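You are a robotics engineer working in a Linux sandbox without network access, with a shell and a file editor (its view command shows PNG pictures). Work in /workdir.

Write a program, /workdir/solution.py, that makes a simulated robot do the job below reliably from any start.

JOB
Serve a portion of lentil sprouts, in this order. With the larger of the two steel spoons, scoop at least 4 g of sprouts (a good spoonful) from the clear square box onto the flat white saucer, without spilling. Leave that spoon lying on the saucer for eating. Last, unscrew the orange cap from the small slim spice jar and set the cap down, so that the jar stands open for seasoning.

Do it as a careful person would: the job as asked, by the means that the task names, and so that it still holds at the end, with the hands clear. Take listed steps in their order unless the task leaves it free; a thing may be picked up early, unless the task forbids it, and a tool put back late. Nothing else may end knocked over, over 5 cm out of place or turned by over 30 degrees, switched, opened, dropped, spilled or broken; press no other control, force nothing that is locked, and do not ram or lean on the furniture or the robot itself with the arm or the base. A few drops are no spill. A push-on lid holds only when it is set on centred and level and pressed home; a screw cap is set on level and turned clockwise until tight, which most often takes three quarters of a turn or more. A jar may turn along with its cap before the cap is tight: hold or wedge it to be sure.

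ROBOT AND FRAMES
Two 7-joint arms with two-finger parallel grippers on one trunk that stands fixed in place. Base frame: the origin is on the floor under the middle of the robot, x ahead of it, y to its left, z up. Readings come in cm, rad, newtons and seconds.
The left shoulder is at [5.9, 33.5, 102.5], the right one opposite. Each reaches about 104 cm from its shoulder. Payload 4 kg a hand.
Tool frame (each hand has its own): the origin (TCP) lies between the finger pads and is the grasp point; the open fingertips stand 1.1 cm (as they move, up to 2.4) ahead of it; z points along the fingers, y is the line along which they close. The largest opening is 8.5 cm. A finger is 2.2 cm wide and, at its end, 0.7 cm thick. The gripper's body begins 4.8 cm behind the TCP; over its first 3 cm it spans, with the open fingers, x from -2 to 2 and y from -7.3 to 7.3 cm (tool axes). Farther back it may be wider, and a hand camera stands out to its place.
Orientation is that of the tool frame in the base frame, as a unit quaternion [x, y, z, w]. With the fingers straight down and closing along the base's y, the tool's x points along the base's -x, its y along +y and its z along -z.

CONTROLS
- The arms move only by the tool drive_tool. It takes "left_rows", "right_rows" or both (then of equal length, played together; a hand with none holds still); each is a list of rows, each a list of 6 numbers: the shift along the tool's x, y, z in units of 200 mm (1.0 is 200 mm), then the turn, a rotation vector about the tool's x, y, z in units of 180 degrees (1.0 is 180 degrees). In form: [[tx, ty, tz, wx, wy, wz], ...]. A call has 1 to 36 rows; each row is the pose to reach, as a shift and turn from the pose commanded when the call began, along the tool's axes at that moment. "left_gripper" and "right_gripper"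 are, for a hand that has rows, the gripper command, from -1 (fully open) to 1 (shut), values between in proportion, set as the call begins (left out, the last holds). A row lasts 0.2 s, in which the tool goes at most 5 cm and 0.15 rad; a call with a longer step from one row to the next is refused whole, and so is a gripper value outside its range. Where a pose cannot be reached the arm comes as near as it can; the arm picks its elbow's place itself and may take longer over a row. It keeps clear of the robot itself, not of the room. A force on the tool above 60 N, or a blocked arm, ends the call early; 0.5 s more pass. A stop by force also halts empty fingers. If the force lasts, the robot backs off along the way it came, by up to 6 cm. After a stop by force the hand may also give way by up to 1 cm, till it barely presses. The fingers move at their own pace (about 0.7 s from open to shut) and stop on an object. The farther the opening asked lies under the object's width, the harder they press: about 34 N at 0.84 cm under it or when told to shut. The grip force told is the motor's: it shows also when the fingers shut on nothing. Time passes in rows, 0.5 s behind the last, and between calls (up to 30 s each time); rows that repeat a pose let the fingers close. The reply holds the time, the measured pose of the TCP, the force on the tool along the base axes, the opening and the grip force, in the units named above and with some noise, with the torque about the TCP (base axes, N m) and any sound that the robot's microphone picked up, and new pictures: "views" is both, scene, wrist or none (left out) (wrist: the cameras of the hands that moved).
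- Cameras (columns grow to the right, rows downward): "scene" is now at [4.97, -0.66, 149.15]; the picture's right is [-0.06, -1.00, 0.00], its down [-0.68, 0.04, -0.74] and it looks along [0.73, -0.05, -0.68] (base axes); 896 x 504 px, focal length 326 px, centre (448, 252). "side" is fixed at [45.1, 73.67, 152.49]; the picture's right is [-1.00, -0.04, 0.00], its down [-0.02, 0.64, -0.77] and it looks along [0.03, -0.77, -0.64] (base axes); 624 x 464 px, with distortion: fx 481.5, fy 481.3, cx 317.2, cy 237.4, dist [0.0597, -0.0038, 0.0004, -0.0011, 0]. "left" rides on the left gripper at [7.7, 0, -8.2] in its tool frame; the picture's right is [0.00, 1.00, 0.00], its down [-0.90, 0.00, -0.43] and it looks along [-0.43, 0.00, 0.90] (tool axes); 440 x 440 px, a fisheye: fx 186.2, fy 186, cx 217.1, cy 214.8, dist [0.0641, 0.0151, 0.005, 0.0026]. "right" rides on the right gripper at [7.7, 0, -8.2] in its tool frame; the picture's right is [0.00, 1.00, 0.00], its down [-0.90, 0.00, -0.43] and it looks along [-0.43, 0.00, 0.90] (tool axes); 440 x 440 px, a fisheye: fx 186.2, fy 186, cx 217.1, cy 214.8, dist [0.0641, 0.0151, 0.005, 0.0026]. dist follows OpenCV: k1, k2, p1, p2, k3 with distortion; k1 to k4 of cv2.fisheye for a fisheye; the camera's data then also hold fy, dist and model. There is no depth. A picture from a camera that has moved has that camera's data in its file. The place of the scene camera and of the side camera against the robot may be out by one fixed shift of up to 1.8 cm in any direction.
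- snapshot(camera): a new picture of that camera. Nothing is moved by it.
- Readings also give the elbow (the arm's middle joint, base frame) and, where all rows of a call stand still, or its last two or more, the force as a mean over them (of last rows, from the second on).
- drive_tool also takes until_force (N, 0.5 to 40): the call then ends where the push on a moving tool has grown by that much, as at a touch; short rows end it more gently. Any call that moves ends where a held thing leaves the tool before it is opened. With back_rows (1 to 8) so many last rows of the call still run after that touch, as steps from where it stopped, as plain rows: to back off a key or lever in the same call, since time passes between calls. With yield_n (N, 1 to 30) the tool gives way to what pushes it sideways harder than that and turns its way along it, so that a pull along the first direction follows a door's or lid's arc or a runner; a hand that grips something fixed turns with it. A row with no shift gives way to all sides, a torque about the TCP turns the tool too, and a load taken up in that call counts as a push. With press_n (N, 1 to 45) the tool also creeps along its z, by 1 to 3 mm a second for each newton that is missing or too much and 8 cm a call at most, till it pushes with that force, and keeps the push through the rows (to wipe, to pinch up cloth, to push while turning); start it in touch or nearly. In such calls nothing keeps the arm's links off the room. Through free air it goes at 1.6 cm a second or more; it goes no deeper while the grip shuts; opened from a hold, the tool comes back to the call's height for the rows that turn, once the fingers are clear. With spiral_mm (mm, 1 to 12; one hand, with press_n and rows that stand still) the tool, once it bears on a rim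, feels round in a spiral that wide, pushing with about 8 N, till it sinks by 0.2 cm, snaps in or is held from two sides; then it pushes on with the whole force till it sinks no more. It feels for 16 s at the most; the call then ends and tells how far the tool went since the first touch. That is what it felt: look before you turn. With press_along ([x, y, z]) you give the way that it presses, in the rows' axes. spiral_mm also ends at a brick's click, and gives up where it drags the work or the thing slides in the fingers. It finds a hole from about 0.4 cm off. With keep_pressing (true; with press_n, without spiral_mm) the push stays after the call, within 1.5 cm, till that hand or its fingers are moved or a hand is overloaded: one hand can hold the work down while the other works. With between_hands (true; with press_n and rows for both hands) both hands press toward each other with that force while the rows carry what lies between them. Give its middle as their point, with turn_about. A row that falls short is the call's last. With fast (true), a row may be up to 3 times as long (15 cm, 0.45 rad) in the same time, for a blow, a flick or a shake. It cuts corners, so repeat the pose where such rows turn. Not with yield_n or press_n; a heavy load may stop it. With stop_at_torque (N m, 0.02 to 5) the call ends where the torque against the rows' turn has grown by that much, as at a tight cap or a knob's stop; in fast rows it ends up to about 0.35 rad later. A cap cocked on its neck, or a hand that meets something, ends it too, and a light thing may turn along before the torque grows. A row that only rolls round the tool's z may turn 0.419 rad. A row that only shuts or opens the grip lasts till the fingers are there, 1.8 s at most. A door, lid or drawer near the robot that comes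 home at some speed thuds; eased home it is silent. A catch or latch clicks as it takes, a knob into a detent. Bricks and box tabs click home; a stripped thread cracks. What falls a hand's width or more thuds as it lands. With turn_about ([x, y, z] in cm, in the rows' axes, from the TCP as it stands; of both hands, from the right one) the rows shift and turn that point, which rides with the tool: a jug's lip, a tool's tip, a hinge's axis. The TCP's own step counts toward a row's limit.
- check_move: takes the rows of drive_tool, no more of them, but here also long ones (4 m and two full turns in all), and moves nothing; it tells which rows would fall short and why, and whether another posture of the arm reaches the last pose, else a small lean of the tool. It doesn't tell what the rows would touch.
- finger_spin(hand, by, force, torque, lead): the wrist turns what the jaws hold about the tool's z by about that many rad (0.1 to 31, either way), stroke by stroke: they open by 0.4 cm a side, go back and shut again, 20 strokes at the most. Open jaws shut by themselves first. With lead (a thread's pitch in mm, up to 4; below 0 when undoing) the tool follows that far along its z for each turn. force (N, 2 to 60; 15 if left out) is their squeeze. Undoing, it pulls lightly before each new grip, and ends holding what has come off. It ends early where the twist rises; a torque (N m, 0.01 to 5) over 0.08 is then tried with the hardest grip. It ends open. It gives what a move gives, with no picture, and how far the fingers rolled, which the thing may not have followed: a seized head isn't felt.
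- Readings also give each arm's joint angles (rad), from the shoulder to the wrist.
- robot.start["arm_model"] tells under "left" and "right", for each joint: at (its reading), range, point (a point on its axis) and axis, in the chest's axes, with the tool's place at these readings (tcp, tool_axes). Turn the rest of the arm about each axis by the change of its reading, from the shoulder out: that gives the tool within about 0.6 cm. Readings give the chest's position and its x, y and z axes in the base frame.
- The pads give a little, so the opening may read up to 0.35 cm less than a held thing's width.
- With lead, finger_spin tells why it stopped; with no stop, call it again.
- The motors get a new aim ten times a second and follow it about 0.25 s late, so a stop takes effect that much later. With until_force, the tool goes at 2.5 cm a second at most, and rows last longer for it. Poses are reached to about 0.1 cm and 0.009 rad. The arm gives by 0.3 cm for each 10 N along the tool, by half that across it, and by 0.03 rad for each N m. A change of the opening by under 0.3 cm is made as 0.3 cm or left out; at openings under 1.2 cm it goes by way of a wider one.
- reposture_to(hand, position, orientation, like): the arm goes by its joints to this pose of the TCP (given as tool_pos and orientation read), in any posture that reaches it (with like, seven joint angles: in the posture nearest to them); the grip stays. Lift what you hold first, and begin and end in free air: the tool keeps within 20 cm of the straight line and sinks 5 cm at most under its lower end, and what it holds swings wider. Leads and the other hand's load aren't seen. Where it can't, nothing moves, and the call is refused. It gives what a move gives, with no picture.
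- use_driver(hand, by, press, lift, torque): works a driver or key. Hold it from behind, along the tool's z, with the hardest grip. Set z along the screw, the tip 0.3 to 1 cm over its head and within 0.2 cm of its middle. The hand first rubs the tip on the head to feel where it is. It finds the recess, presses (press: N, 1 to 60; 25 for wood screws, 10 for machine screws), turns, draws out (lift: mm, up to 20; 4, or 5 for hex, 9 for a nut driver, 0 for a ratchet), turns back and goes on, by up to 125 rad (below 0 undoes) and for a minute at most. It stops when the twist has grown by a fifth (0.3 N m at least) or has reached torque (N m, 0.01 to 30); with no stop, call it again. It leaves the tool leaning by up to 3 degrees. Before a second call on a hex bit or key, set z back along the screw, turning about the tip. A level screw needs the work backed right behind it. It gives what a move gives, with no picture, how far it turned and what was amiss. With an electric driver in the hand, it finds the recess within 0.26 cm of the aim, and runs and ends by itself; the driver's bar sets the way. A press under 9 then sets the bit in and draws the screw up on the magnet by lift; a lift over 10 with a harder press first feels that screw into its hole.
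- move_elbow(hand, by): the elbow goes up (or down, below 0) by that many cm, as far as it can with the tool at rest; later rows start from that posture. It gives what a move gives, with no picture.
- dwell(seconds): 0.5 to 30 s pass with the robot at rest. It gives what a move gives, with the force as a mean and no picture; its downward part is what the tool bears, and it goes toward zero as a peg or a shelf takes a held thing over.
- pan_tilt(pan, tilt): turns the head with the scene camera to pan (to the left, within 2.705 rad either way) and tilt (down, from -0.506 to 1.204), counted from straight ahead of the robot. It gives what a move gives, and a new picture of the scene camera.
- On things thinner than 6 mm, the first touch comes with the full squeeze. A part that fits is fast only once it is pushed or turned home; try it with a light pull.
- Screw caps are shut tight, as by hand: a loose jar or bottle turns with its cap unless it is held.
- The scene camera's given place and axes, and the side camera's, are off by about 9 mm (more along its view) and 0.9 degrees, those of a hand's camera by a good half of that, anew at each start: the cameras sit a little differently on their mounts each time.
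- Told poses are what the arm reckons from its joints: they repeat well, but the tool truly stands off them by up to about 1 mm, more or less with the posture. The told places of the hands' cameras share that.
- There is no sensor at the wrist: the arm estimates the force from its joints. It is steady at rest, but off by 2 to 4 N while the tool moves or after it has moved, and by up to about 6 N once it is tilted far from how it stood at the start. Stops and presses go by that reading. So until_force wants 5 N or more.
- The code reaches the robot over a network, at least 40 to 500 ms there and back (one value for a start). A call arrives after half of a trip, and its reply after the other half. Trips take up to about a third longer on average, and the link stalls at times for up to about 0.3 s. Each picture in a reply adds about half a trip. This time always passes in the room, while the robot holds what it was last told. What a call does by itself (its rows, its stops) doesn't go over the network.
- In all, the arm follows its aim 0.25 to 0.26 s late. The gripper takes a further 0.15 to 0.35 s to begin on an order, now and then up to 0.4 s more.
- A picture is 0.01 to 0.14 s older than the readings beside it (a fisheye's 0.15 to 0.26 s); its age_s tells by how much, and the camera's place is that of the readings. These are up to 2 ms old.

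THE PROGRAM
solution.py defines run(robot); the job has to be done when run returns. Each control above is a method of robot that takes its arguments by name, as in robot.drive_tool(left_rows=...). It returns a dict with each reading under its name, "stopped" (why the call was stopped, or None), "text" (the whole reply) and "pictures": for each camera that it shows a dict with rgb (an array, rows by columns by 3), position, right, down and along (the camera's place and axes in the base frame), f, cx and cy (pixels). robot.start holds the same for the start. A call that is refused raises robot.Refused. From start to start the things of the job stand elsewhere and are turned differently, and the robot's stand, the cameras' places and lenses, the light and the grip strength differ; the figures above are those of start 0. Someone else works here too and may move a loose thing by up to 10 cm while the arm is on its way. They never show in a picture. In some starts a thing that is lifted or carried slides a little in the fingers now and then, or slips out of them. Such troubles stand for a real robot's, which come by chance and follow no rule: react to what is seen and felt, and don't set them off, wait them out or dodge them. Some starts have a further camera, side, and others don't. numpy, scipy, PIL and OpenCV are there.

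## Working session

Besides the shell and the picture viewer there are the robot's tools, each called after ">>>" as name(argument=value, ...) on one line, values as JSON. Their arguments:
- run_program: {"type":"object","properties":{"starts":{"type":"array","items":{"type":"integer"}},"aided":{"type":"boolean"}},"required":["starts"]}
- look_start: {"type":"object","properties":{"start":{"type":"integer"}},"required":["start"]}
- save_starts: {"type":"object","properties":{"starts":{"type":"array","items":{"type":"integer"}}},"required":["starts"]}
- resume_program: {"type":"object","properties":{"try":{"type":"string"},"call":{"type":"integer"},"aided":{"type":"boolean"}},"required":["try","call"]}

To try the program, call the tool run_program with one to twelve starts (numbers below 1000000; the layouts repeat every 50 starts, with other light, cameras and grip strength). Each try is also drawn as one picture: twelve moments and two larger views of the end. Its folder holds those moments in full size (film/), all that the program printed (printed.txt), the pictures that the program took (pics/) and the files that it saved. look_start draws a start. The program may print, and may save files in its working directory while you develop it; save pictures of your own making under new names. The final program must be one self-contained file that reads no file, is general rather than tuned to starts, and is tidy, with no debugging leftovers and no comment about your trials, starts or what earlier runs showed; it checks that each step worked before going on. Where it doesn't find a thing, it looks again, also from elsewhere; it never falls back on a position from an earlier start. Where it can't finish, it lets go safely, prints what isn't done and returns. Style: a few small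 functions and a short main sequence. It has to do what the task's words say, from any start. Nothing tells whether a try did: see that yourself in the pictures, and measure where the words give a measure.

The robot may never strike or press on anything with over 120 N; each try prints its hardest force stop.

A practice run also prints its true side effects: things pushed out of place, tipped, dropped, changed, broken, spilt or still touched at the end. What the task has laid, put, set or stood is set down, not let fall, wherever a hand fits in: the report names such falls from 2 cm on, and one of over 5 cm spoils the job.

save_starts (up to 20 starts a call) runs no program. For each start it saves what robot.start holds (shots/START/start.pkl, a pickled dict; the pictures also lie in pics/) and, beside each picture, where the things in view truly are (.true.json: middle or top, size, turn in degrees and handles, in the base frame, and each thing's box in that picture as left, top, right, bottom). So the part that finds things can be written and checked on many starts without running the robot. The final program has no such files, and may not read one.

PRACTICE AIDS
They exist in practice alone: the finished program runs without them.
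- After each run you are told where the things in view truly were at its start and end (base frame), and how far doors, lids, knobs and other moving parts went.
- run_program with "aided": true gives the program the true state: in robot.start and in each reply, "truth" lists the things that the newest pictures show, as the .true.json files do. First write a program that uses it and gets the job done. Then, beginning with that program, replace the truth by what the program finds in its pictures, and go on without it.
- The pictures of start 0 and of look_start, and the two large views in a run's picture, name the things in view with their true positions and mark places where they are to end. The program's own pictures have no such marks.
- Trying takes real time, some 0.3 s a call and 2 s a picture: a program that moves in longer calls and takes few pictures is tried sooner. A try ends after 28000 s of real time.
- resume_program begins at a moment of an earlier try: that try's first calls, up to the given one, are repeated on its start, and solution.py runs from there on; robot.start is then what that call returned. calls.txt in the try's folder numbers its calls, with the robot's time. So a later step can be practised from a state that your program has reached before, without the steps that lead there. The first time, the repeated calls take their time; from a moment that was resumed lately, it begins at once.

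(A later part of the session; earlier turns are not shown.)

```bash
cd /workdir; cat src/d_arm.py src/e_room.py
```

```text
# ---------------------------------------------------------------- arms

def hand_points(opening):
    """Points that fill the hand and wrist, in the tool frame."""
    blocks = [(-1.1, 1.1, opening / 2 + 1.2, -1, 2.3), (-1.8, 1.8, opening / 2 + 3.2, -4, -2.5),
              (-2, 2, 6 + 0.15 * opening, -9, -5.5), (-5.4, 9.8, 3, -14, -8.5),
              (-4, 7.7, 4.6, -19, -13), (-4.2, 4.2, 4.2, -36, -19)]
    return np.array([point for back, front, side, rear, tip in blocks for point in itertools.product(
        *[np.linspace(a, b, int((b - a) / 2.5) + 2) for a, b in ((back, front), (-side, side), (rear, tip))])])


class Arm:
    """One arm. Its aim is kept as place, tilt and heading, so that turns never wind the wrist past its stop."""

    def __init__(self, robot, side):
        self.robot, self.side = robot, side
        self.sign = 1 if side == 'left' else -1
        self.shoulder = np.array([5.9, 33.5 * self.sign, 102.5])
        self.mount, self.stone = np.zeros(6), None
        self.least_width = 0.0              # below this opening, what the hand holds is gone
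        self.rest = None                    # where what it holds can be let go, and how high to carry it there
        measured = self.read(robot.start)
        wrist_roll = robot.start[side + '_joint angles'][6]
        self.aim = self.numbers(measured, self.outward(measured.place) - self.sign * wrist_roll)

    def read(self, reply):
        self.width = reply[self.side + '_grip_width']
        return Pose(np.array(reply[self.side + '_tool_pos'], float),
                    Rotation.from_quat(reply[self.side + '_orientation']).as_matrix())

    def outward(self, place):
        return np.arctan2(place[1] - self.shoulder[1], place[0] - self.shoulder[0])

    @staticmethod
    def numbers(pose, near_heading):
        fingers = pose.axes[:, 2]
        tilt = np.cross(fingers, UP) / np.sinc(np.arccos(np.clip(-fingers[2], -1, 1)) / np.pi)
        heading = Pose(pose.place, Rotation.from_rotvec(-tilt).as_matrix() @ pose.axes).heading
        return np.r_[pose.place, tilt[:2], near_heading + wrap(heading - near_heading)]

    @staticmethod
    def pose_of(numbers):
        return Pose(numbers[:3], Rotation.from_rotvec([*numbers[3:5], 0]).as_matrix() @ hand(numbers[5]))

    @property
    def pose(self):
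        return self.pose_of(self.aim)

    def route(self, poses, step, turn):
        aims = [self.aim]
        for pose in poses:
            change = self.numbers(pose, self.outward(pose.place)) - aims[-1]
            swing = np.linalg.norm(change[3:5]) + abs(change[5])
            count = int(max(np.linalg.norm(change[:3]) / step, swing / turn)) + 1
            aims += list(aims[-1] + np.arange(1, count + 1)[:, None] / count * change)
        return aims[1:]

    def rows(self, aims):
        back, rows = self.pose.inverse(), [np.zeros(6)]
        for aim in aims:
            step = back @ self.pose_of(aim)
            turn = Rotation.from_matrix(step.axes).as_rotvec() / np.pi
            if np.linalg.norm(turn - rows[-1][3:]) > 1:          # past a half turn: go on the same way round
                turn *= 1 - 2 / np.linalg.norm(turn)
            rows.append(np.r_[step.place / 20, turn])
        return {self.side + '_rows': [row.tolist() for row in rows[1:]]}

    def at_ease(self, pose):
        """Whether, with the elbow up, a pose lies within the arm's reach and the wrist's stops."""
        fingers = pose.axes[:, 2]
        wrist = pose.place - 31 * fingers - self.shoulder
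        span = np.linalg.norm(wrist)
        if not 30 < span < 72.3:
            return False
        side = np.cross(UP, wrist) / np.hypot(*wrist[:2])
        along = (42 ** 2 - 31.4 ** 2 + span ** 2) / (2 * span)
        elbow = (along * wrist + np.sqrt(42 ** 2 - along ** 2) * np.cross(wrist, side)) / span
        forearm = (wrist - elbow) / 31.4
        hinge = np.cross(fingers, forearm)
        roll = np.arctan2(hinge @ pose.axes[:, 0], hinge @ pose.axes[:, 1])
        return np.arccos(forearm @ fingers) < 2.0 and abs(roll) < 2.9

    def reaches(self, poses):
        """Whether the robot finds that the arm can pass through the poses from where it is."""
        try:
            return 'fall short' not in self.robot.check_move(**self.rows(self.route(poses, 40, 1.2)))['text']
        except self.robot.Refused:
            return False

    def settle(self, near_heading):
        """Let the hand come to rest, and take where it is as its aim."""
        self.aim = self.numbers(self.read(self.robot.dwell(seconds=0.5)), near_heading)

    def drive(self, aims, **extra):
        """One call through the aims. If the robot breaks it off, the hand goes on from where it has got to."""
        for _ in range(4):
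            try:
                return self.robot.drive_tool(**self.rows(aims), **extra)
            except self.robot.Refused:
                self.settle((self.aim[5] + aims[-1][5]) / 2)
                aims = aims[np.linalg.norm((aims - self.aim) * [1, 1, 1, 15, 15, 15], axis=1).argmin():]
        raise Trouble(f'the robot refuses to move the {self.side} hand')

    def go(self, *poses, step=4.0, turn=0.14, opening=None, touch=None, at_once=36, exact=True):
        """Move through the poses. With `touch` (N) the move may end early at a touch; returns whether it did."""
        aims = self.route(poses, step, turn)
        aims.append(aims[-1])
        extra = {} if touch is None else {'until_force': touch}
        if opening is not None:
            extra[self.side + '_gripper'] = 1 - 2 * opening / 8.5
        for first in range(0, len(aims), at_once):
            part = aims[first:first + at_once]
            reply = self.drive(part, **extra)
            measured, stopped = self.read(reply), reply['stopped']
            short = np.linalg.norm(measured.place - part[-1][:3]) > 1.0 or 'out of reach' in reply['text']
            self.aim = self.numbers(measured, (self.aim[5] + part[-1][5]) / 2) if stopped or short else part[-1]
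            if self.width < self.least_width:
                self.least_width = 0.0
                raise Trouble(f'the {self.side} hand has lost what it held')
            if stopped and touch is not None:
                return True
            if stopped or (short and exact):
                raise Trouble(f'the {self.side} hand was stopped: {stopped or "out of reach"}')
        return False

    def shift(self, by, **how):
        return self.go(self.pose.moved(by), **how)

    def grip(self, least, most):
        """Shut the fingers, and make sure that something of the right width is between them."""
        self.go(self.pose, self.pose, opening=0.0)
        if not least < self.width < most:
            raise Trouble(f'the {self.side} hand has shut to {self.width} cm')
        self.least_width = self.width - 0.5 if self.width < 2 else self.width - 0.25

    def release(self, gap=1.7):
        self.least_width, self.rest = 0.0, None
        self.go(self.pose, self.pose, opening=min(self.width + gap, 8.5))

    def set_at(self, goal, carry_height):
        """Carry what the hand holds to a goal, and lower it until it stands."""
        if np.allclose(self.numbers(goal, self.aim[5]), self.aim, atol=0.1):
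            return
        self.rise(goal.place[2] - TOP + carry_height)
        self.go(goal.moved(carry_height * UP), step=2.0, turn=0.1)
        if carry_height > 3:
            self.go(goal.moved(3 * UP), step=2.0)
        for _ in range(4):
            self.go(goal.moved(-0.8 * UP), step=0.35, touch=6)
            if self.aim[2] < goal.place[2] + 1.0:
                break

    def put_down(self):
        """Set what the hand holds at its resting place, and let go."""
        self.set_at(*self.rest)
        self.release()
        self.shift(4 * UP, step=1.5, exact=False)

    def rise(self, height):
        if self.aim[2] < TOP + height - 0.1:
            self.shift((TOP + height - self.aim[2]) * UP, step=2.5, exact=False)

    def park(self):
        self.rise(16)
        self.go(Pose(at((30, 50 * self.sign), 24), hand(-0.9 * self.sign)))

    def let_go(self):
        """Put down whatever the hand still holds, and take it out of the way."""
        self.settle(self.aim[5])
        self.least_width = 0.0
        if self.rest is not None and self.width > 0.15:
            self.put_down()
        else:
            self.release()
        self.park()

    def view(self):
        return View(self.robot.snapshot(camera=self.side)['pictures'][self.side], self.mount, self.stone)

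    def confirm(self, what, place):
        """Make sure that the hand's camera shows something orange where a thing has been put."""
        view = self.view()
        if not np.nanmean(view.sample(view.warm, place + ring(0.8, 8))) > 0.3:
            raise Trouble(f'the {what} is not seen where it was put')


# ---------------------------------------------------------------- what stands where

BULK = {BOX: (9.6, BOX_RIM), SAUCER: (7.5, 3.0), JAR: (2.3, 10.4)}      # radius and height


class Kitchen:
    """The robot and what it knows of the things on the counter."""

    def __init__(self, robot):
        self.robot = robot
        self.left, self.right = Arm(robot, 'left'), Arm(robot, 'right')
        self.where = {}
        self.in_doubt = True                # whether things may stand otherwise than last surveyed
        self.served = 0.0                   # grams on the saucer
        self.jar_home = None                # where the jar stood when it was first taken
        self.cap_is_off = False

    def survey(self, shapes):
        """Calibrate the hand cameras, map the bare counter and find things."""
        self.left.park()
        self.right.park()
        views = self.sweep(self.left)
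        self.left.park()
        views += self.sweep(self.right)
        for shape in shapes:
            fallen = shape is SPOON and SPOON in self.where and find_leaning(views, self.where[BOX])
            self.where[shape] = fallen or find(views, shape, WORK_MIDDLE, WORK_REACH) or self.search(shape)
        white = patches(views, china, 1.5, 5.0)
        self.bare = bare_counter(views) & ~white
        self.to_scale = distance_to(white & ~around([self.where[SAUCER].place], 10))
        self.in_doubt = False

    def sweep(self, arm):
        """Views of the arm's half of the counter from several sides; they calibrate its camera."""
        pictures = []
        for x, y, heading, lean in ((50, 42, -1.4, 0.3), (39, 24, 0.0, 0.4), (52, 10, 1.0, 0.0), (63, 18, 0.0, 0.4)):
            arm.go(Pose(at((x, y * arm.sign), 21), hand(heading * arm.sign, lean)), opening=8.5)
            self.robot.dwell(seconds=0.5)
            pictures.append(arm.view().picture)
        mount, matches = calibrate(pictures, (56, 25 * arm.sign))
        if matches > 25:
            arm.mount = mount
        arm.stone = np.mean([View(picture).stone for picture in pictures], axis=0)
        return [View(picture, arm.mount, arm.stone) for picture in pictures]

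    def other_views(self):
        """Views from ever other places."""
        yield [View(self.robot.snapshot(camera='scene')['pictures']['scene'])]
        idle = [arm for arm in (self.right, self.left) if arm.rest is None]
        for arm in idle:
            arm.park()
        for pan in (0.0, -0.45, 0.45):
            yield [View(self.robot.pan_tilt(pan=pan, tilt=0.8)['pictures']['scene'])]
        self.robot.pan_tilt(pan=0.0, tilt=0.8)
        for arm in idle if len(idle) == 2 else ():
            views = self.sweep(arm)
            arm.park()
            yield views

    def search(self, shape):
        for views in self.other_views():
            pose = find(views, shape, WORK_MIDDLE, WORK_REACH)
            if pose:
                return pose
        raise Trouble(f'the {shape.name} is not to be seen')

    def look(self, arm, shape):
        """Find a thing again with a hand's camera; returns how far off it is from where it was expected."""
        before, view = self.where[shape], arm.view()
        pose, rated = fit(view, shape, before)
        if rated < shape.need + 0.2:
            other = find([view], shape, before.place, (14, 14))
            if other and (rated < 0.75 * shape.need or fit(view, shape, other)[1] > rated + 0.15):
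                pose = other
            elif rated < 0.75 * shape.need:
                return np.inf
        self.where[shape] = pose
        ends = np.array([[0, 0, 0], [-15 * (shape is SPOON), 0, 0]])
        return np.linalg.norm(pose.carry(ends) - before.carry(ends), axis=1).max()

    def room(self, points, but=None):
        """The least distance from points to the things that stand on the counter."""
        least = np.maximum(self.to_scale(points) + 0.5, points[:, 2] - TOP - 2).min()
        for shape, (radius, height) in BULK.items():
            if shape is not but:
                x, y, z = (points - self.where[shape].place).T
                least = min(least, np.maximum(np.hypot(x, y) - radius, z - height).min())
        return least

    def free_ground(self, vacated, radius):
        """A function that tells how much bare counter lies around places, once a thing has vacated some."""
        return distance_to(~(self.bare | around(vacated, radius)))

    def approach(self, arm, shape, plan, opening=None, slack=1.5):
        """Close in on a thing, looking at it at every stage, and plan anew when it stands elsewhere.

        plan() gives the stages, as tool poses in the thing's frame, and what else it has chosen,
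        which is returned.
        """
        for _ in range(6):
            stages, chosen = plan()
            for k, stage in enumerate(stages):
                arm.go(self.where[shape] @ stage, step=2.0 if k or arm.rest else 4.0, opening=opening)
                off = self.look(arm, shape)
                if off > (1.5 if k + 1 < len(stages) else slack):
                    break
            else:
                return chosen
            arm.rise(stages[0].place[2])
            if np.isinf(off) and np.isinf(self.look(arm, shape)):
                arm.rise(stages[0].place[2] + 6)
                if np.isinf(self.look(arm, shape)):
                    self.where[shape] = self.search(shape)
        raise Trouble(f'the hand does not get to the {shape.name}')
```

```bash
cd /workdir; cat src/f_spoon.py
```

```text
# ---------------------------------------------------------------- the spoon

SPOON_LINE = np.outer(np.linspace(-16, 3, 20), [1, 0, 0]) + UP
SPOON_OPENING = 2.8
PORTION = 4.8                   # grams, with a margin over the 4 that are asked for
GRAMS_PER_CM2 = 0.5             # of sprouts that lie thinly spread; a heap weighs more


class NoGrasp(Trouble):
    """The fingers can't get round the spoon where it lies."""


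def spoon_grasp(back, lean):
    """A tool pose in the spoon's frame, with the fingertips astride the handle and just off the counter."""
    axes = hand(0.0, lean)
    return Pose(np.array([-back, 0, 0.85]) - axes[:, 2] * (2.3 - (1.1 * abs(axes[2, 0]) - 0.77) / axes[2, 2]), axes)


def spoon_press(back, lean, heading):
    """A tool pose in the spoon's frame with the fingertips' lowest part under the middle of the handle."""
    axes = hand(heading, lean)
    return Pose([-back, 0, 0.1] - axes @ [-1.1 * np.sign(lean), 0, 2.3], axes)


WORKING_GRASPS = [spoon_grasp(back, lean) for back in (10.0, 9.0) for lean in (0.5, 0.6, 0.42)]
MOVING_GRASPS = [spoon_grasp(back, lean) for lean in (0.25, 0.0, 0.5, -0.25, 0.7) for back in (8.5, 10.5, 7.0, 12.0)]
LEANING_GRASPS = [spoon_grasp(back, lean) for back in (10.0, 11.0, 12.0, 13.0) for lean in (0.5, 0.35, 0.2)]
PRESSES = [spoon_press(back, lean, heading) for back in (8.5, 11.0, 6.5) for lean in (0.0, -0.25, -0.5, 0.25)
           for heading in deg(range(0, 360, 30))]


def grasp_stages(grasp):
    return [grasp.moved(height * UP) for height in (9, 2.5, 0)]


def can_grasp(kitchen, spoon, grasp):
    tool = spoon @ grasp
    points = tool.carry(hand_points(SPOON_OPENING))
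    return (kitchen.right.at_ease(tool) and kitchen.right.at_ease(tool.moved(9 * UP))
            and points[:, 2].min() > TOP - 0.3 and kitchen.room(points) > 0)


def handier_places(kitchen):
    """Free places at which the spoon could be taken up for work, the nearest and most open first."""
    arm, spoon = kitchen.right, kitchen.where[SPOON]
    ground, found = kitchen.free_ground(spoon.carry(SPOON_LINE), 3), []
    for bowl in grid((58, -24), (12, 20), 4.0, 0.0).reshape(-1, 3):
        for swing in deg([0, 25, -25, 50, -50, 70, -70]):
            place = Pose(bowl, turned(arm.outward(bowl) + swing))
            line = place.carry(SPOON_LINE)
            space = min(ground(line).min(), kitchen.room(line) - 5)
            if space > 0.5 and can_grasp(kitchen, place, WORKING_GRASPS[0]):
                way = apart(line[10], spoon.carry(SPOON_LINE)[10])
                found.append((0.15 * way + abs(swing) - min(space, 4), len(found), place))
    return [place for _, _, place in sorted(found)]


def plan_spoon_grasp(kitchen):
    """A grasp to work with; failing that, another grasp and a place to move the spoon to first."""
    arm, spoon = kitchen.right, kitchen.where[SPOON]
    for grasp in WORKING_GRASPS:
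        if can_grasp(kitchen, spoon, grasp) and arm.reaches([spoon @ stage for stage in grasp_stages(grasp)]):
            return grasp_stages(grasp)[:2], (grasp, None)
    places = handier_places(kitchen)
    for grasp in (grasp for grasp in MOVING_GRASPS if can_grasp(kitchen, spoon, grasp)):
        over = grasp_stages(grasp)[0]
        for place in itertools.islice((place for place in places if can_grasp(kitchen, place, grasp)), 2):
            if arm.reaches([spoon @ over, spoon @ grasp, spoon @ over, place @ over, place @ grasp]):
                return grasp_stages(grasp)[:2], (grasp, place)
    raise NoGrasp('the hand finds no way to take the spoon')


def plan_drag(kitchen):
    """Where the shut fingertips can press on the handle, and a shift that brings the spoon into the open."""
    arm, spoon, points = kitchen.right, kitchen.where[SPOON], hand_points(-1.0)
    line = spoon.carry(SPOON_LINE)
    ground = kitchen.free_ground(line, 3)
    away = max(ring(6.0, 24), key=lambda by: min(kitchen.room(line + by), 2 * ground(line + by).min() + 2)
               + 2 * any(can_grasp(kitchen, spoon.moved(by), grasp) for grasp in MOVING_GRASPS))

    def merit(press):
        """Room for the hand, and a camera that stands on the open side."""
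        tool = spoon @ press.moved(UP)
        return min(kitchen.room(tool.carry(points)), 1.0) + 0.05 * tool.axes[:, 0] @ away
    for press in sorted(PRESSES, key=merit, reverse=True):
        tools = [spoon @ stage for stage in grasp_stages(press)] + [(spoon @ press).moved(away)]
        if merit(press) > -1 and all(map(arm.at_ease, tools)) and arm.reaches(tools):
            return grasp_stages(press)[:2], (press, away)
    raise Trouble('the hand finds no way to the spoon')


def press_handle(arm, tool):
    """Press the shut fingertips lightly on the handle, which lays it level."""
    arm.go(tool.moved(2.5 * UP), tool.moved(2.5 * UP), opening=0.0)
    arm.go(tool.moved(0.45 * UP), step=0.3, touch=7)


def drag_spoon(kitchen):
    arm = kitchen.right
    press, away = kitchen.approach(arm, SPOON, lambda: plan_drag(kitchen), 0.0)
    press_handle(arm, kitchen.where[SPOON] @ press)
    arm.shift(away, step=0.8)
    arm.rise(11)
    kitchen.where[SPOON] = kitchen.where[SPOON].moved(away)


def reach_leaning_spoon(kitchen):
    """Bring the fingers astride the handle where it sticks out of the box."""
    arm = kitchen.right
    for grasp in LEANING_GRASPS:
        over, near, tool = (kitchen.where[SPOON] @ stage for stage in grasp_stages(grasp))
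        if kitchen.room(tool.carry(hand_points(1.0))) > 0 and arm.reaches([over, tool]):
            arm.go(over, near, step=3.0, opening=SPOON_OPENING)
            arm.go(tool, step=0.4, touch=6)
            return None
    raise Trouble('the hand finds no way to the spoon in the box')


def reach_spoon(kitchen):
    """Bring the fingers astride the handle; returns a place if the spoon has to be moved there first."""
    arm = kitchen.right
    if kitchen.where[SPOON].place[2] > TOP + 0.5:
        return reach_leaning_spoon(kitchen)
    grasp, place = kitchen.approach(arm, SPOON, lambda: plan_spoon_grasp(kitchen), SPOON_OPENING)
    tool = kitchen.where[SPOON] @ grasp
    press_handle(arm, tool)
    arm.go(tool.moved(2 * UP))
    arm.go(arm.pose, arm.pose, opening=SPOON_OPENING)
    arm.go(tool, step=0.7)
    return place


def take_spoon(kitchen):
    """Pick the spoon up for work; returns the tool's pose in the spoon's frame."""
    arm = kitchen.right
    for _ in range(5):
        try:
            place = reach_spoon(kitchen)
        except NoGrasp:
            drag_spoon(kitchen)
            continue
        grasp = kitchen.where[SPOON].inverse() @ arm.pose
        arm.grip(0.65, 1.5)
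        if place is None:
            arm.rest = arm.pose, 12
            arm.shift((TOP + 9 - kitchen.where[SPOON].place[2]) * UP, step=2.0)
            return spoon_in_hand(arm, grasp)
        arm.rest = place @ grasp, carry_height(kitchen, grasp, place @ grasp)
        arm.put_down()
        arm.rise(11)
        kitchen.where[SPOON] = place
    raise Trouble('the spoon cannot be brought to lie handily')


def spoon_in_hand(arm, expected):
    """The tool's pose in the frame of the spoon that it holds, as far as the hand's camera shows it."""
    spoon, rated = fit(arm.view(), SPOON, arm.pose @ expected.inverse(), [0.8, 0.4, 0, 0, 0, 0.05])
    return spoon.inverse() @ arm.pose if rated > SPOON.need else expected


def bowl_path(grasp, heading, steps):
    """Tool poses that put the bowl at (ahead, left, height) from a middle, with a pitch and roll in degrees."""
    return [Pose(turned(heading) @ step[:3], turned(heading, *deg(step[3:]))) @ grasp for step in np.array(steps, float)]


def plan_bowl_path(kitchen, shape, grasp, options):
    """The first of some (swing, steps) that the arm can go through at a thing, as tool poses in its frame."""
    arm, thing = kitchen.right, kitchen.where[shape]
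    points = np.vstack([hand_points(arm.width), grasp.inverse().carry(SPOON_LINE)])
    for strict in (True, False):
        for swing, steps in options:
            path = bowl_path(grasp, arm.outward(thing.place) + deg(swing), steps)
            tools = [thing @ pose for pose in path]
            swept = np.vstack([tool.carry(points) for tool in tools])
            clear = kitchen.room(swept, shape) > 0.7 and swept[:, 2].min() > TOP
            if clear and strict == all(map(arm.at_ease, tools)) and arm.reaches(tools):
                return path
    raise Trouble(f'the spoon cannot be worked at the {shape.name}')


def scoop(kitchen, grasp):
    """Slide the bowl into the sprouts, bring it up full, and rock it so that loose ones fall back."""
    def steps(pitch):
        return [(0, 0, 10, 10, 0), (-3.5, 0, 8.5, pitch, 0), (-3.5, 0, 4.8, pitch, 0), (0, 0, 2.3, min(pitch, 38), 0),
                (3, 0, 2, 26, 0), (3, 0, 4, 14, 0), (2, 0, 7.5, 0, 0),
                (2, 0, 7.5, 3, 12), (2, 0, 7.5, 3, -12), (2, 0, 10.3, -10, 0)]

    def plan():
        path = plan_bowl_path(kitchen, BOX, grasp, [(swing, steps(pitch)) for pitch in (42, 36, 30)
                                                    for swing in (0, -20, 20, -40, 40, -60)])
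        return path[:3], path[3:]
    stroke = kitchen.approach(kitchen.right, BOX, plan)
    kitchen.right.go(*[kitchen.where[BOX] @ pose for pose in stroke], step=0.6, turn=0.05, at_once=6)


def bowl_is_full(arm, grasp):
    view, spoon = arm.view(), arm.pose @ grasp.inverse()
    inside = np.vstack([ring(size, 16) * [1.5, 1, 0] for size in (0.4, 0.8, 1.2)]) + 1.4 * UP
    return np.nanmean(view.sample(view.warm, spoon.carry(inside)) > 0.27) > 0.4


def turn_over(kitchen, grasp):
    """Stand the spoon in the sprouts the other way up, and let it sink back onto the rim."""
    def steps(pitch, roll):
        return [(0, 0, 8, 42, 0), (0, 0, 15, 42, 0), (0, 0, 15, pitch, roll), (0, 0, 2.6, pitch, roll)]
    arm = kitchen.right
    path = plan_bowl_path(kitchen, BOX, grasp, [(swing, steps(pitch, roll)) for pitch in (68, 76)
                                                for roll in (-160, 160, -145, 145) for swing in range(-20, 90, 15)])
    arm.go(*[kitchen.where[BOX] @ pose for pose in path[:3]], step=2.0, turn=0.1)
    arm.go(kitchen.where[BOX] @ path[3], step=0.8, touch=8)
    arm.release(3.0)
    arm.shift(-12 * arm.pose.axes[:, 2], step=0.7, exact=False)


POUR = [(0, 0, 10.3, -10, 0), (0, 0, 4.8, -4, 0), (0, 0.7, 3.6, 0, 0), (-0.7, 0.9, 3.3, 22, 42), (-1, 1.1, 3.5, 30, 55),
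        (-1, 1.5, 3.9, 35, 70), (-1, 2, 5, 35, 70), (1.5, 4.5, 6, 5, 0)]
SAUCER_SWINGS = (-30, -20, -40, -10, -50, 0, -65, 15)


def pour(kitchen, grasp):
    """Tip the bowl out just over the saucer; returns the grasp as it is seen now, for the spoon may slide."""
    def plan():
        path = plan_bowl_path(kitchen, SAUCER, grasp, [(swing, POUR) for swing in SAUCER_SWINGS])
        return path[:2], path[2:]
    arm = kitchen.right
    tipping = kitchen.approach(arm, SAUCER, plan)
    seen = spoon_in_hand(arm, grasp)
    tipping = [kitchen.where[SAUCER] @ pose @ grasp.inverse() @ seen for pose in tipping]
    arm.go(*tipping[:2], step=1.0, turn=0.07)
    arm.go(*tipping[2:-1], step=0.5, turn=0.04)
    arm.go(tipping[-1], step=1.5, turn=0.1)
    return seen


def on_saucer(kitchen):
    """The areas (cm2) that sprouts and steel cover on the saucer."""
    view, middle = kitchen.right.view(), kitchen.where[SAUCER].place
    points = grid(middle, (7, 7), 0.1, 0.9)
    points = points[np.linalg.norm((points - middle)[..., :2], axis=2) < 7]
    warm, pale = view.sample(view.warm, points) > 0.27, view.sample(view.pale, points)
    return warm.sum() * 0.1 ** 2, (~warm & (pale < 0.85)).sum() * 0.1 ** 2


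def lay_spoon(kitchen, grasp):
    """Rest the bowl beside the sprouts and the handle on the rim, with the fingertips just outside it."""
    fingertips = grasp.carry(np.array([0, 0, 2.0]))
    steps = [(max(-fingertips[0] - 8.3, 1.3), 1.8, height, 4.5, 0) for height in (6, 4, 0.6)]

    def plan():
        path = plan_bowl_path(kitchen, SAUCER, grasp, [(swing, steps) for swing in SAUCER_SWINGS])
        return path[:2], path[2]
    arm = kitchen.right
    down = kitchen.approach(arm, SAUCER, plan)
    arm.go(kitchen.where[SAUCER] @ down, step=0.3, touch=6)
    arm.release(1.4)
    arm.shift(4 * UP, step=1.0, exact=False)
    arm.shift(6 * UP, exact=False)
    if on_saucer(kitchen)[1] < 5:
        raise Trouble('the spoon is not seen on the saucer')


def serve(kitchen):
    """Put a portion on the saucer and lay the spoon beside it."""
    kitchen.survey([BOX, SAUCER, JAR, SPOON])
    grasp = take_spoon(kitchen)
    for spoonful in itertools.count():
        if kitchen.served >= PORTION:
            break
        if spoonful == 4:
            raise Trouble('too few sprouts reach the saucer')
        scoop(kitchen, grasp)
        if not bowl_is_full(kitchen.right, grasp):
            turn_over(kitchen, grasp)
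            raise Trouble('the spoon has lain upside down')
        grasp = pour(kitchen, grasp)
        kitchen.served = on_saucer(kitchen)[0] * GRAMS_PER_CM2
        kitchen.right.rise(14)
    lay_spoon(kitchen, grasp)
```

```bash
cd /workdir; cat src/g_jar.py src/h_main.py; cat dev/t_flip.py dev/drop.py dev/build.sh
```

```text
# ---------------------------------------------------------------- the jar

JAR_OPENING = 6.0
STROKE = deg(40)                # of the hand on the cap, to each side of the holding hand's heading


def jar_stages(heading):
    """Tool poses in the jar's frame that lead to a hold on its body from the side."""
    return [Pose(height * UP - back * unit(heading), hand(heading, deg(72)))
            for back, height in ((8, 13), (4.5, 7), (0.8, 4.3))]


def plan_jar_grasp(kitchen):
    """The stages that take the jar with the most room to spare."""
    arm, jar, points, found = kitchen.right, kitchen.where[JAR], hand_points(JAR_OPENING), []
    for swing in deg(range(-80, 100, 4)):
        stages = jar_stages(arm.outward(jar.place) + swing)
        tools = [jar @ stage for stage in stages]
        room = kitchen.room(np.vstack([tool.carry(points) for tool in tools[1:]]), JAR)
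        if room > -1.5:
            cost = 0.8 * abs(swing - 0.7) - min(room, 2.0) + 1.5 * (not all(map(arm.at_ease, tools)))
            found.append((cost, swing, stages, tools))
    for _, _, stages, tools in sorted(found):
        if arm.reaches(tools):
            return stages, None
    raise Trouble('the hand finds no way to take the jar')


def take_jar(kitchen):
    """Close the right hand on the jar; returns the tool's pose in the jar's frame."""
    arm = kitchen.right
    arm.rise(16)
    kitchen.approach(arm, JAR, lambda: plan_jar_grasp(kitchen), JAR_OPENING, slack=0.7)
    arm.grip(4.0, 4.7)
    kitchen.jar_home = kitchen.jar_home or kitchen.where[JAR]
    return kitchen.where[JAR].inverse() @ arm.pose


def jar_way(start, goal):
    """The poses that the jar goes through from one place to another."""
    turn = wrap(goal.heading - start.heading)
    return [Pose(start.place + part * (goal.place - start.place), turned(start.heading + part * turn))
            for part in np.linspace(0, 1, 12)]


def jar_carry_height(kitchen, grasp, way, ground):
    """How high the jar has to be carried: just off the counter wherever the way is free."""
    points = grasp.carry(hand_points(4.3))
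    if ground(np.array([jar.place for jar in way])).min() > 3:
        for height in (1, 4, 7):
            rooms = [kitchen.room(jar.carry(points) + height * UP, JAR) for jar in way]
            if min(rooms) > min(rooms[0], rooms[-1], 1.0) - 0.3:
                return height
    return 11


def work_place(kitchen, grasp, ground):
    """A pose for the jar in the open, near its own place, at which both hands can work."""
    holder, turner, jar, points, found = kitchen.right, kitchen.left, kitchen.where[JAR], hand_points(4.3), []
    spots = grid(jar.place, (24, 32), 2.0, 0.0).reshape(-1, 3)
    for spot, space in zip(spots, ground(spots)):
        if space > 5 and turner.at_ease(Pose(spot + 14 * UP, hand(1.2))):
            for turn in deg(range(-40, 61, 10)):
                place = Pose(spot, turned(turn))
                tool = place @ grasp
                if deg(30) < tool.heading < deg(100) and holder.at_ease(tool):
                    room = min(kitchen.room(tool.carry(points), JAR), 2)
                    if room > 0:
                        cost = 0.15 * apart(spot, jar.place) + 0.5 * abs(turn) - 0.5 * min(space, 9) - room
                        found.append((cost, len(found), place))
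    found = [(cost + 0.4 * jar_carry_height(kitchen, grasp, jar_way(jar, place), ground), k, place)
             for cost, k, place in sorted(found)[:30]]
    for _, _, place in sorted(found):
        if holder.reaches([place @ grasp]):
            return place
    raise Trouble('there is no free place to open the jar at')


def cap_place(kitchen, grasp, way_back, ground):
    """The tool's pose for setting the cap down near the jar, clear of the hand that holds it and of its way back."""
    arm, points, found = kitchen.left, hand_points(5.5), []
    holder = np.vstack([grasp.carry(hand_points(JAR_OPENING))] + [ring(2.2, 8) + height * UP for height in (0, 5, 10)])
    holding = KDTree(way_back[0].carry(holder))
    passing = KDTree(np.vstack([jar.carry(holder[holder[:, 2] < 6])[:, :2] for jar in way_back]))
    spots = grid(way_back[0].place, (24, 24), 2.0, 0.0).reshape(-1, 3)
    spaces = np.minimum(ground(spots), passing.query(spots[:, :2])[0])
    for (spot, space), heading in itertools.product(zip(spots, spaces), deg([60, 90, 120])):
        tool = Pose(spot + 2.3 * UP, hand(heading))
        if space > 3.5 and kitchen.room(spot[None], JAR) > 3.5 and arm.at_ease(tool.moved(11 * UP)):
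            swept = np.vstack([tool.carry(points) + height * UP for height in (0, 5, 11)])
            if kitchen.room(swept, JAR) > 1.5 and holding.query(swept, distance_upper_bound=3)[0].min() >= 3:
                covered = np.mean(ground(swept[swept[:, 2] < TOP + 10]) < 1)
                cost = 0.3 * apart(spot, way_back[0].place) + 0.1 * spot[0] + 10 * covered - min(space, 5)
                found.append((cost, len(found), tool))
    for _, _, tool in sorted(found)[:20]:
        if arm.reaches([tool.moved(11 * UP), tool]):
            return tool
    raise Trouble('there is no free spot for the cap')


def jar_in_hand(arm, grasp):
    jar, rated = fit(arm.view(), JAR, arm.pose @ grasp.inverse(), [0.8, 0.8, 0.8, 0, 0, 0])
    if rated < JAR.need:
        raise Trouble('the cap is not seen in front of the hand that holds the jar')
    return jar


def unscrew(holder, turner, grasp):
    """Turn the cap of the jar that one hand holds, stroke by stroke, until it lifts off."""
    first, last = (hand(holder.pose.heading + swing) for swing in (-STROKE, STROKE))
    place = jar_in_hand(holder, grasp).place + 10.8 * UP
    turner.go(Pose(place + [-5, 9, 6], first), Pose(place + 3.2 * UP, first), step=3.0, opening=6.0)
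    for stroke in range(12):
        turner.go(Pose(place, first), step=1.5, turn=0.4 if stroke else 0.14)
        turner.grip(3.5, 4.15)
        place = place + 0.07 * UP
        turner.go(Pose(place, last), turn=0.25 if stroke else 0.1)
        if stroke >= 3:
            if not turner.shift(2.2 * UP, step=0.25, touch=10):
                return
            turner.go(Pose(place, last))
        turner.release(1.5)
    raise Trouble('the cap does not come off')


def cap_is_down(kitchen):
    """Whether the cap is seen to lie on the counter."""
    views = kitchen.sweep(kitchen.left)
    kitchen.left.park()
    return (patches(views, orange, 1.0, 1.2) & kitchen.bare & ~around([kitchen.jar_home.place], 4)).any()


def open_jar(kitchen):
    """Stand the jar where both hands reach it, unscrew the cap, set it down and put the jar back."""
    holder, turner = kitchen.right, kitchen.left
    if kitchen.cap_is_off and cap_is_down(kitchen):
        return
    if kitchen.in_doubt:
        kitchen.survey([BOX, SAUCER, JAR])
    grasp = take_jar(kitchen)
    ground = kitchen.free_ground([kitchen.jar_home.place, kitchen.where[JAR].place], 6.5)
    place = work_place(kitchen, grasp, ground)
    way_there, way_back = jar_way(kitchen.where[JAR], place), jar_way(place, kitchen.jar_home)
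    spot = cap_place(kitchen, grasp, way_back, ground)
    holder.rest = kitchen.jar_home @ grasp, jar_carry_height(kitchen, grasp, way_back, ground)
    holder.set_at(place @ grasp, jar_carry_height(kitchen, grasp, way_there, ground))
    unscrew(holder, turner, grasp)
    kitchen.cap_is_off, turner.rest = True, (spot, 11)
    turner.put_down()
    turner.confirm('cap', at(spot.place, 1.8))
    turner.park()
    holder.put_down()
    holder.go(kitchen.jar_home @ jar_stages(grasp.heading)[0], step=2.0, exact=False)
    holder.confirm('jar', at(kitchen.jar_home.place, 6.3))
    holder.rise(20)


# ---------------------------------------------------------------- the job

def attempt(kitchen, step):
    """Do a step, and start it afresh with empty hands when it goes wrong; returns whether it got done."""
    for _ in range(12):
        try:
            step(kitchen)
            return True
        except (Trouble, kitchen.robot.Refused) as trouble:
            print('Trouble:', trouble)
        kitchen.in_doubt = True
        try:
            kitchen.left.let_go()
            kitchen.right.let_go()
        except (Trouble, kitchen.robot.Refused) as trouble:
            print('The hands cannot be cleared:', trouble)
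            break
    return False


def run(robot):
    kitchen = Kitchen(robot)
    if not attempt(kitchen, serve):
        print('Not done: the sprouts are not served with the spoon on the saucer, and the jar is shut.')
    elif not attempt(kitchen, open_jar):
        print('Not done: the sprouts are served, but the jar does not stand open with its cap set down.')
from t_jar import *
for n in range(0,40,2):
    k=kitchen2(n); g=WORKING_GRASPS[0]; arm=k.right; arm.width=1.0; box=k.where[BOX]; pts=np.vstack([hand_points(1.),g.inverse().carry(SPOON_LINE)]); o=[]
    for pitch in (62,68,76):
      for roll in (-160,160,-145,145):
        sw=[]
        for swing in range(-65,120,15):
            T=[box@p for p in bowl_path(g,arm.outward(box.place)+deg(swing),[(0,0,8,42,0),(0,0,15,42,0),(0,0,15,pitch,roll),(0,0,2.6,pitch,roll)])]
            S=np.vstack([t.carry(pts) for t in T]); H=T[-1].carry(hand_points(4.))
            if all(map(arm.at_ease,T[2:])) and k.room(S,BOX)>.7 and S[:,2].min()>TOP and k.room(H)>0: sw.append(swing)
        if sw: o.append(f'{pitch}/{roll}:{sw[0]}..{sw[-1]}')
    print(n,box.place[:2].round(),' '.join(o))


# ---- test harness: let the spoon fall once on its way to the box
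_scoop, DROPPED = scoop, []
def scoop(kitchen, grasp):
    if DROPPED: return _scoop(kitchen, grasp)
    arm, box = kitchen.right, kitchen.where[BOX]
    rng = np.random.default_rng(int(1000 * abs(kitchen.robot.start['head pan, tilt'][0]) + 100 * box.place[0]))
    steps = [(0, 0, 10, 10, 0), (-3.5, 0, 8.5, 42, 0), (-3.5, 0, 4.8, 42, 0)]
    path = plan_bowl_path(kitchen, BOX, grasp, [(swing, steps) for swing in (0, -20, 20, -40, 40, -60)])
    aims = arm.route([box @ p for p in path], 2.0, 0.14)
    near = [k for k, a in enumerate(aims) if apart((arm.pose_of(a) @ grasp.inverse()).place, box.place) < 15]
    dist = [apart((arm.pose_of(a) @ grasp.inverse()).place, box.place) for a in aims]
    want = 10 + 3 * rng.random()
    k = int(np.argmin(np.abs(np.array(dist) - want))) if rng.random() < 0.55 else near[int(rng.random() * len(near))]
    arm.go(*[arm.pose_of(a) for a in aims[:k + 1]], step=2.1)
    spoon = arm.pose @ grasp.inverse()
    log('DROP', k, 'of', near[0], near[-1], 'bowl', spoon.place - box.place, round(np.degrees(spoon.heading)))
    DROPPED.append(1); arm.least_width, arm.rest = 0.0, None
    arm.go(arm.pose_of(aims[min(k + 1, len(aims) - 1)]), opening=2.0)
    raise Trouble('test drop')
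def attempt(kitchen, step, _attempt=attempt):
    if step is not serve: return True
    count = []
    def limited(k):
        count.append(1)
        if len(count) <= 4: step(k)
    return _attempt(kitchen, limited)
#!/bin/bash
cd /workdir; cat src/[a-z]_*.py > solution.py; [ "$1" = dev ] && cat dev/wrap.py >> solution.py; python3 -c "import ast;ast.parse(open('solution.py').read())"; wc -l solution.py
```

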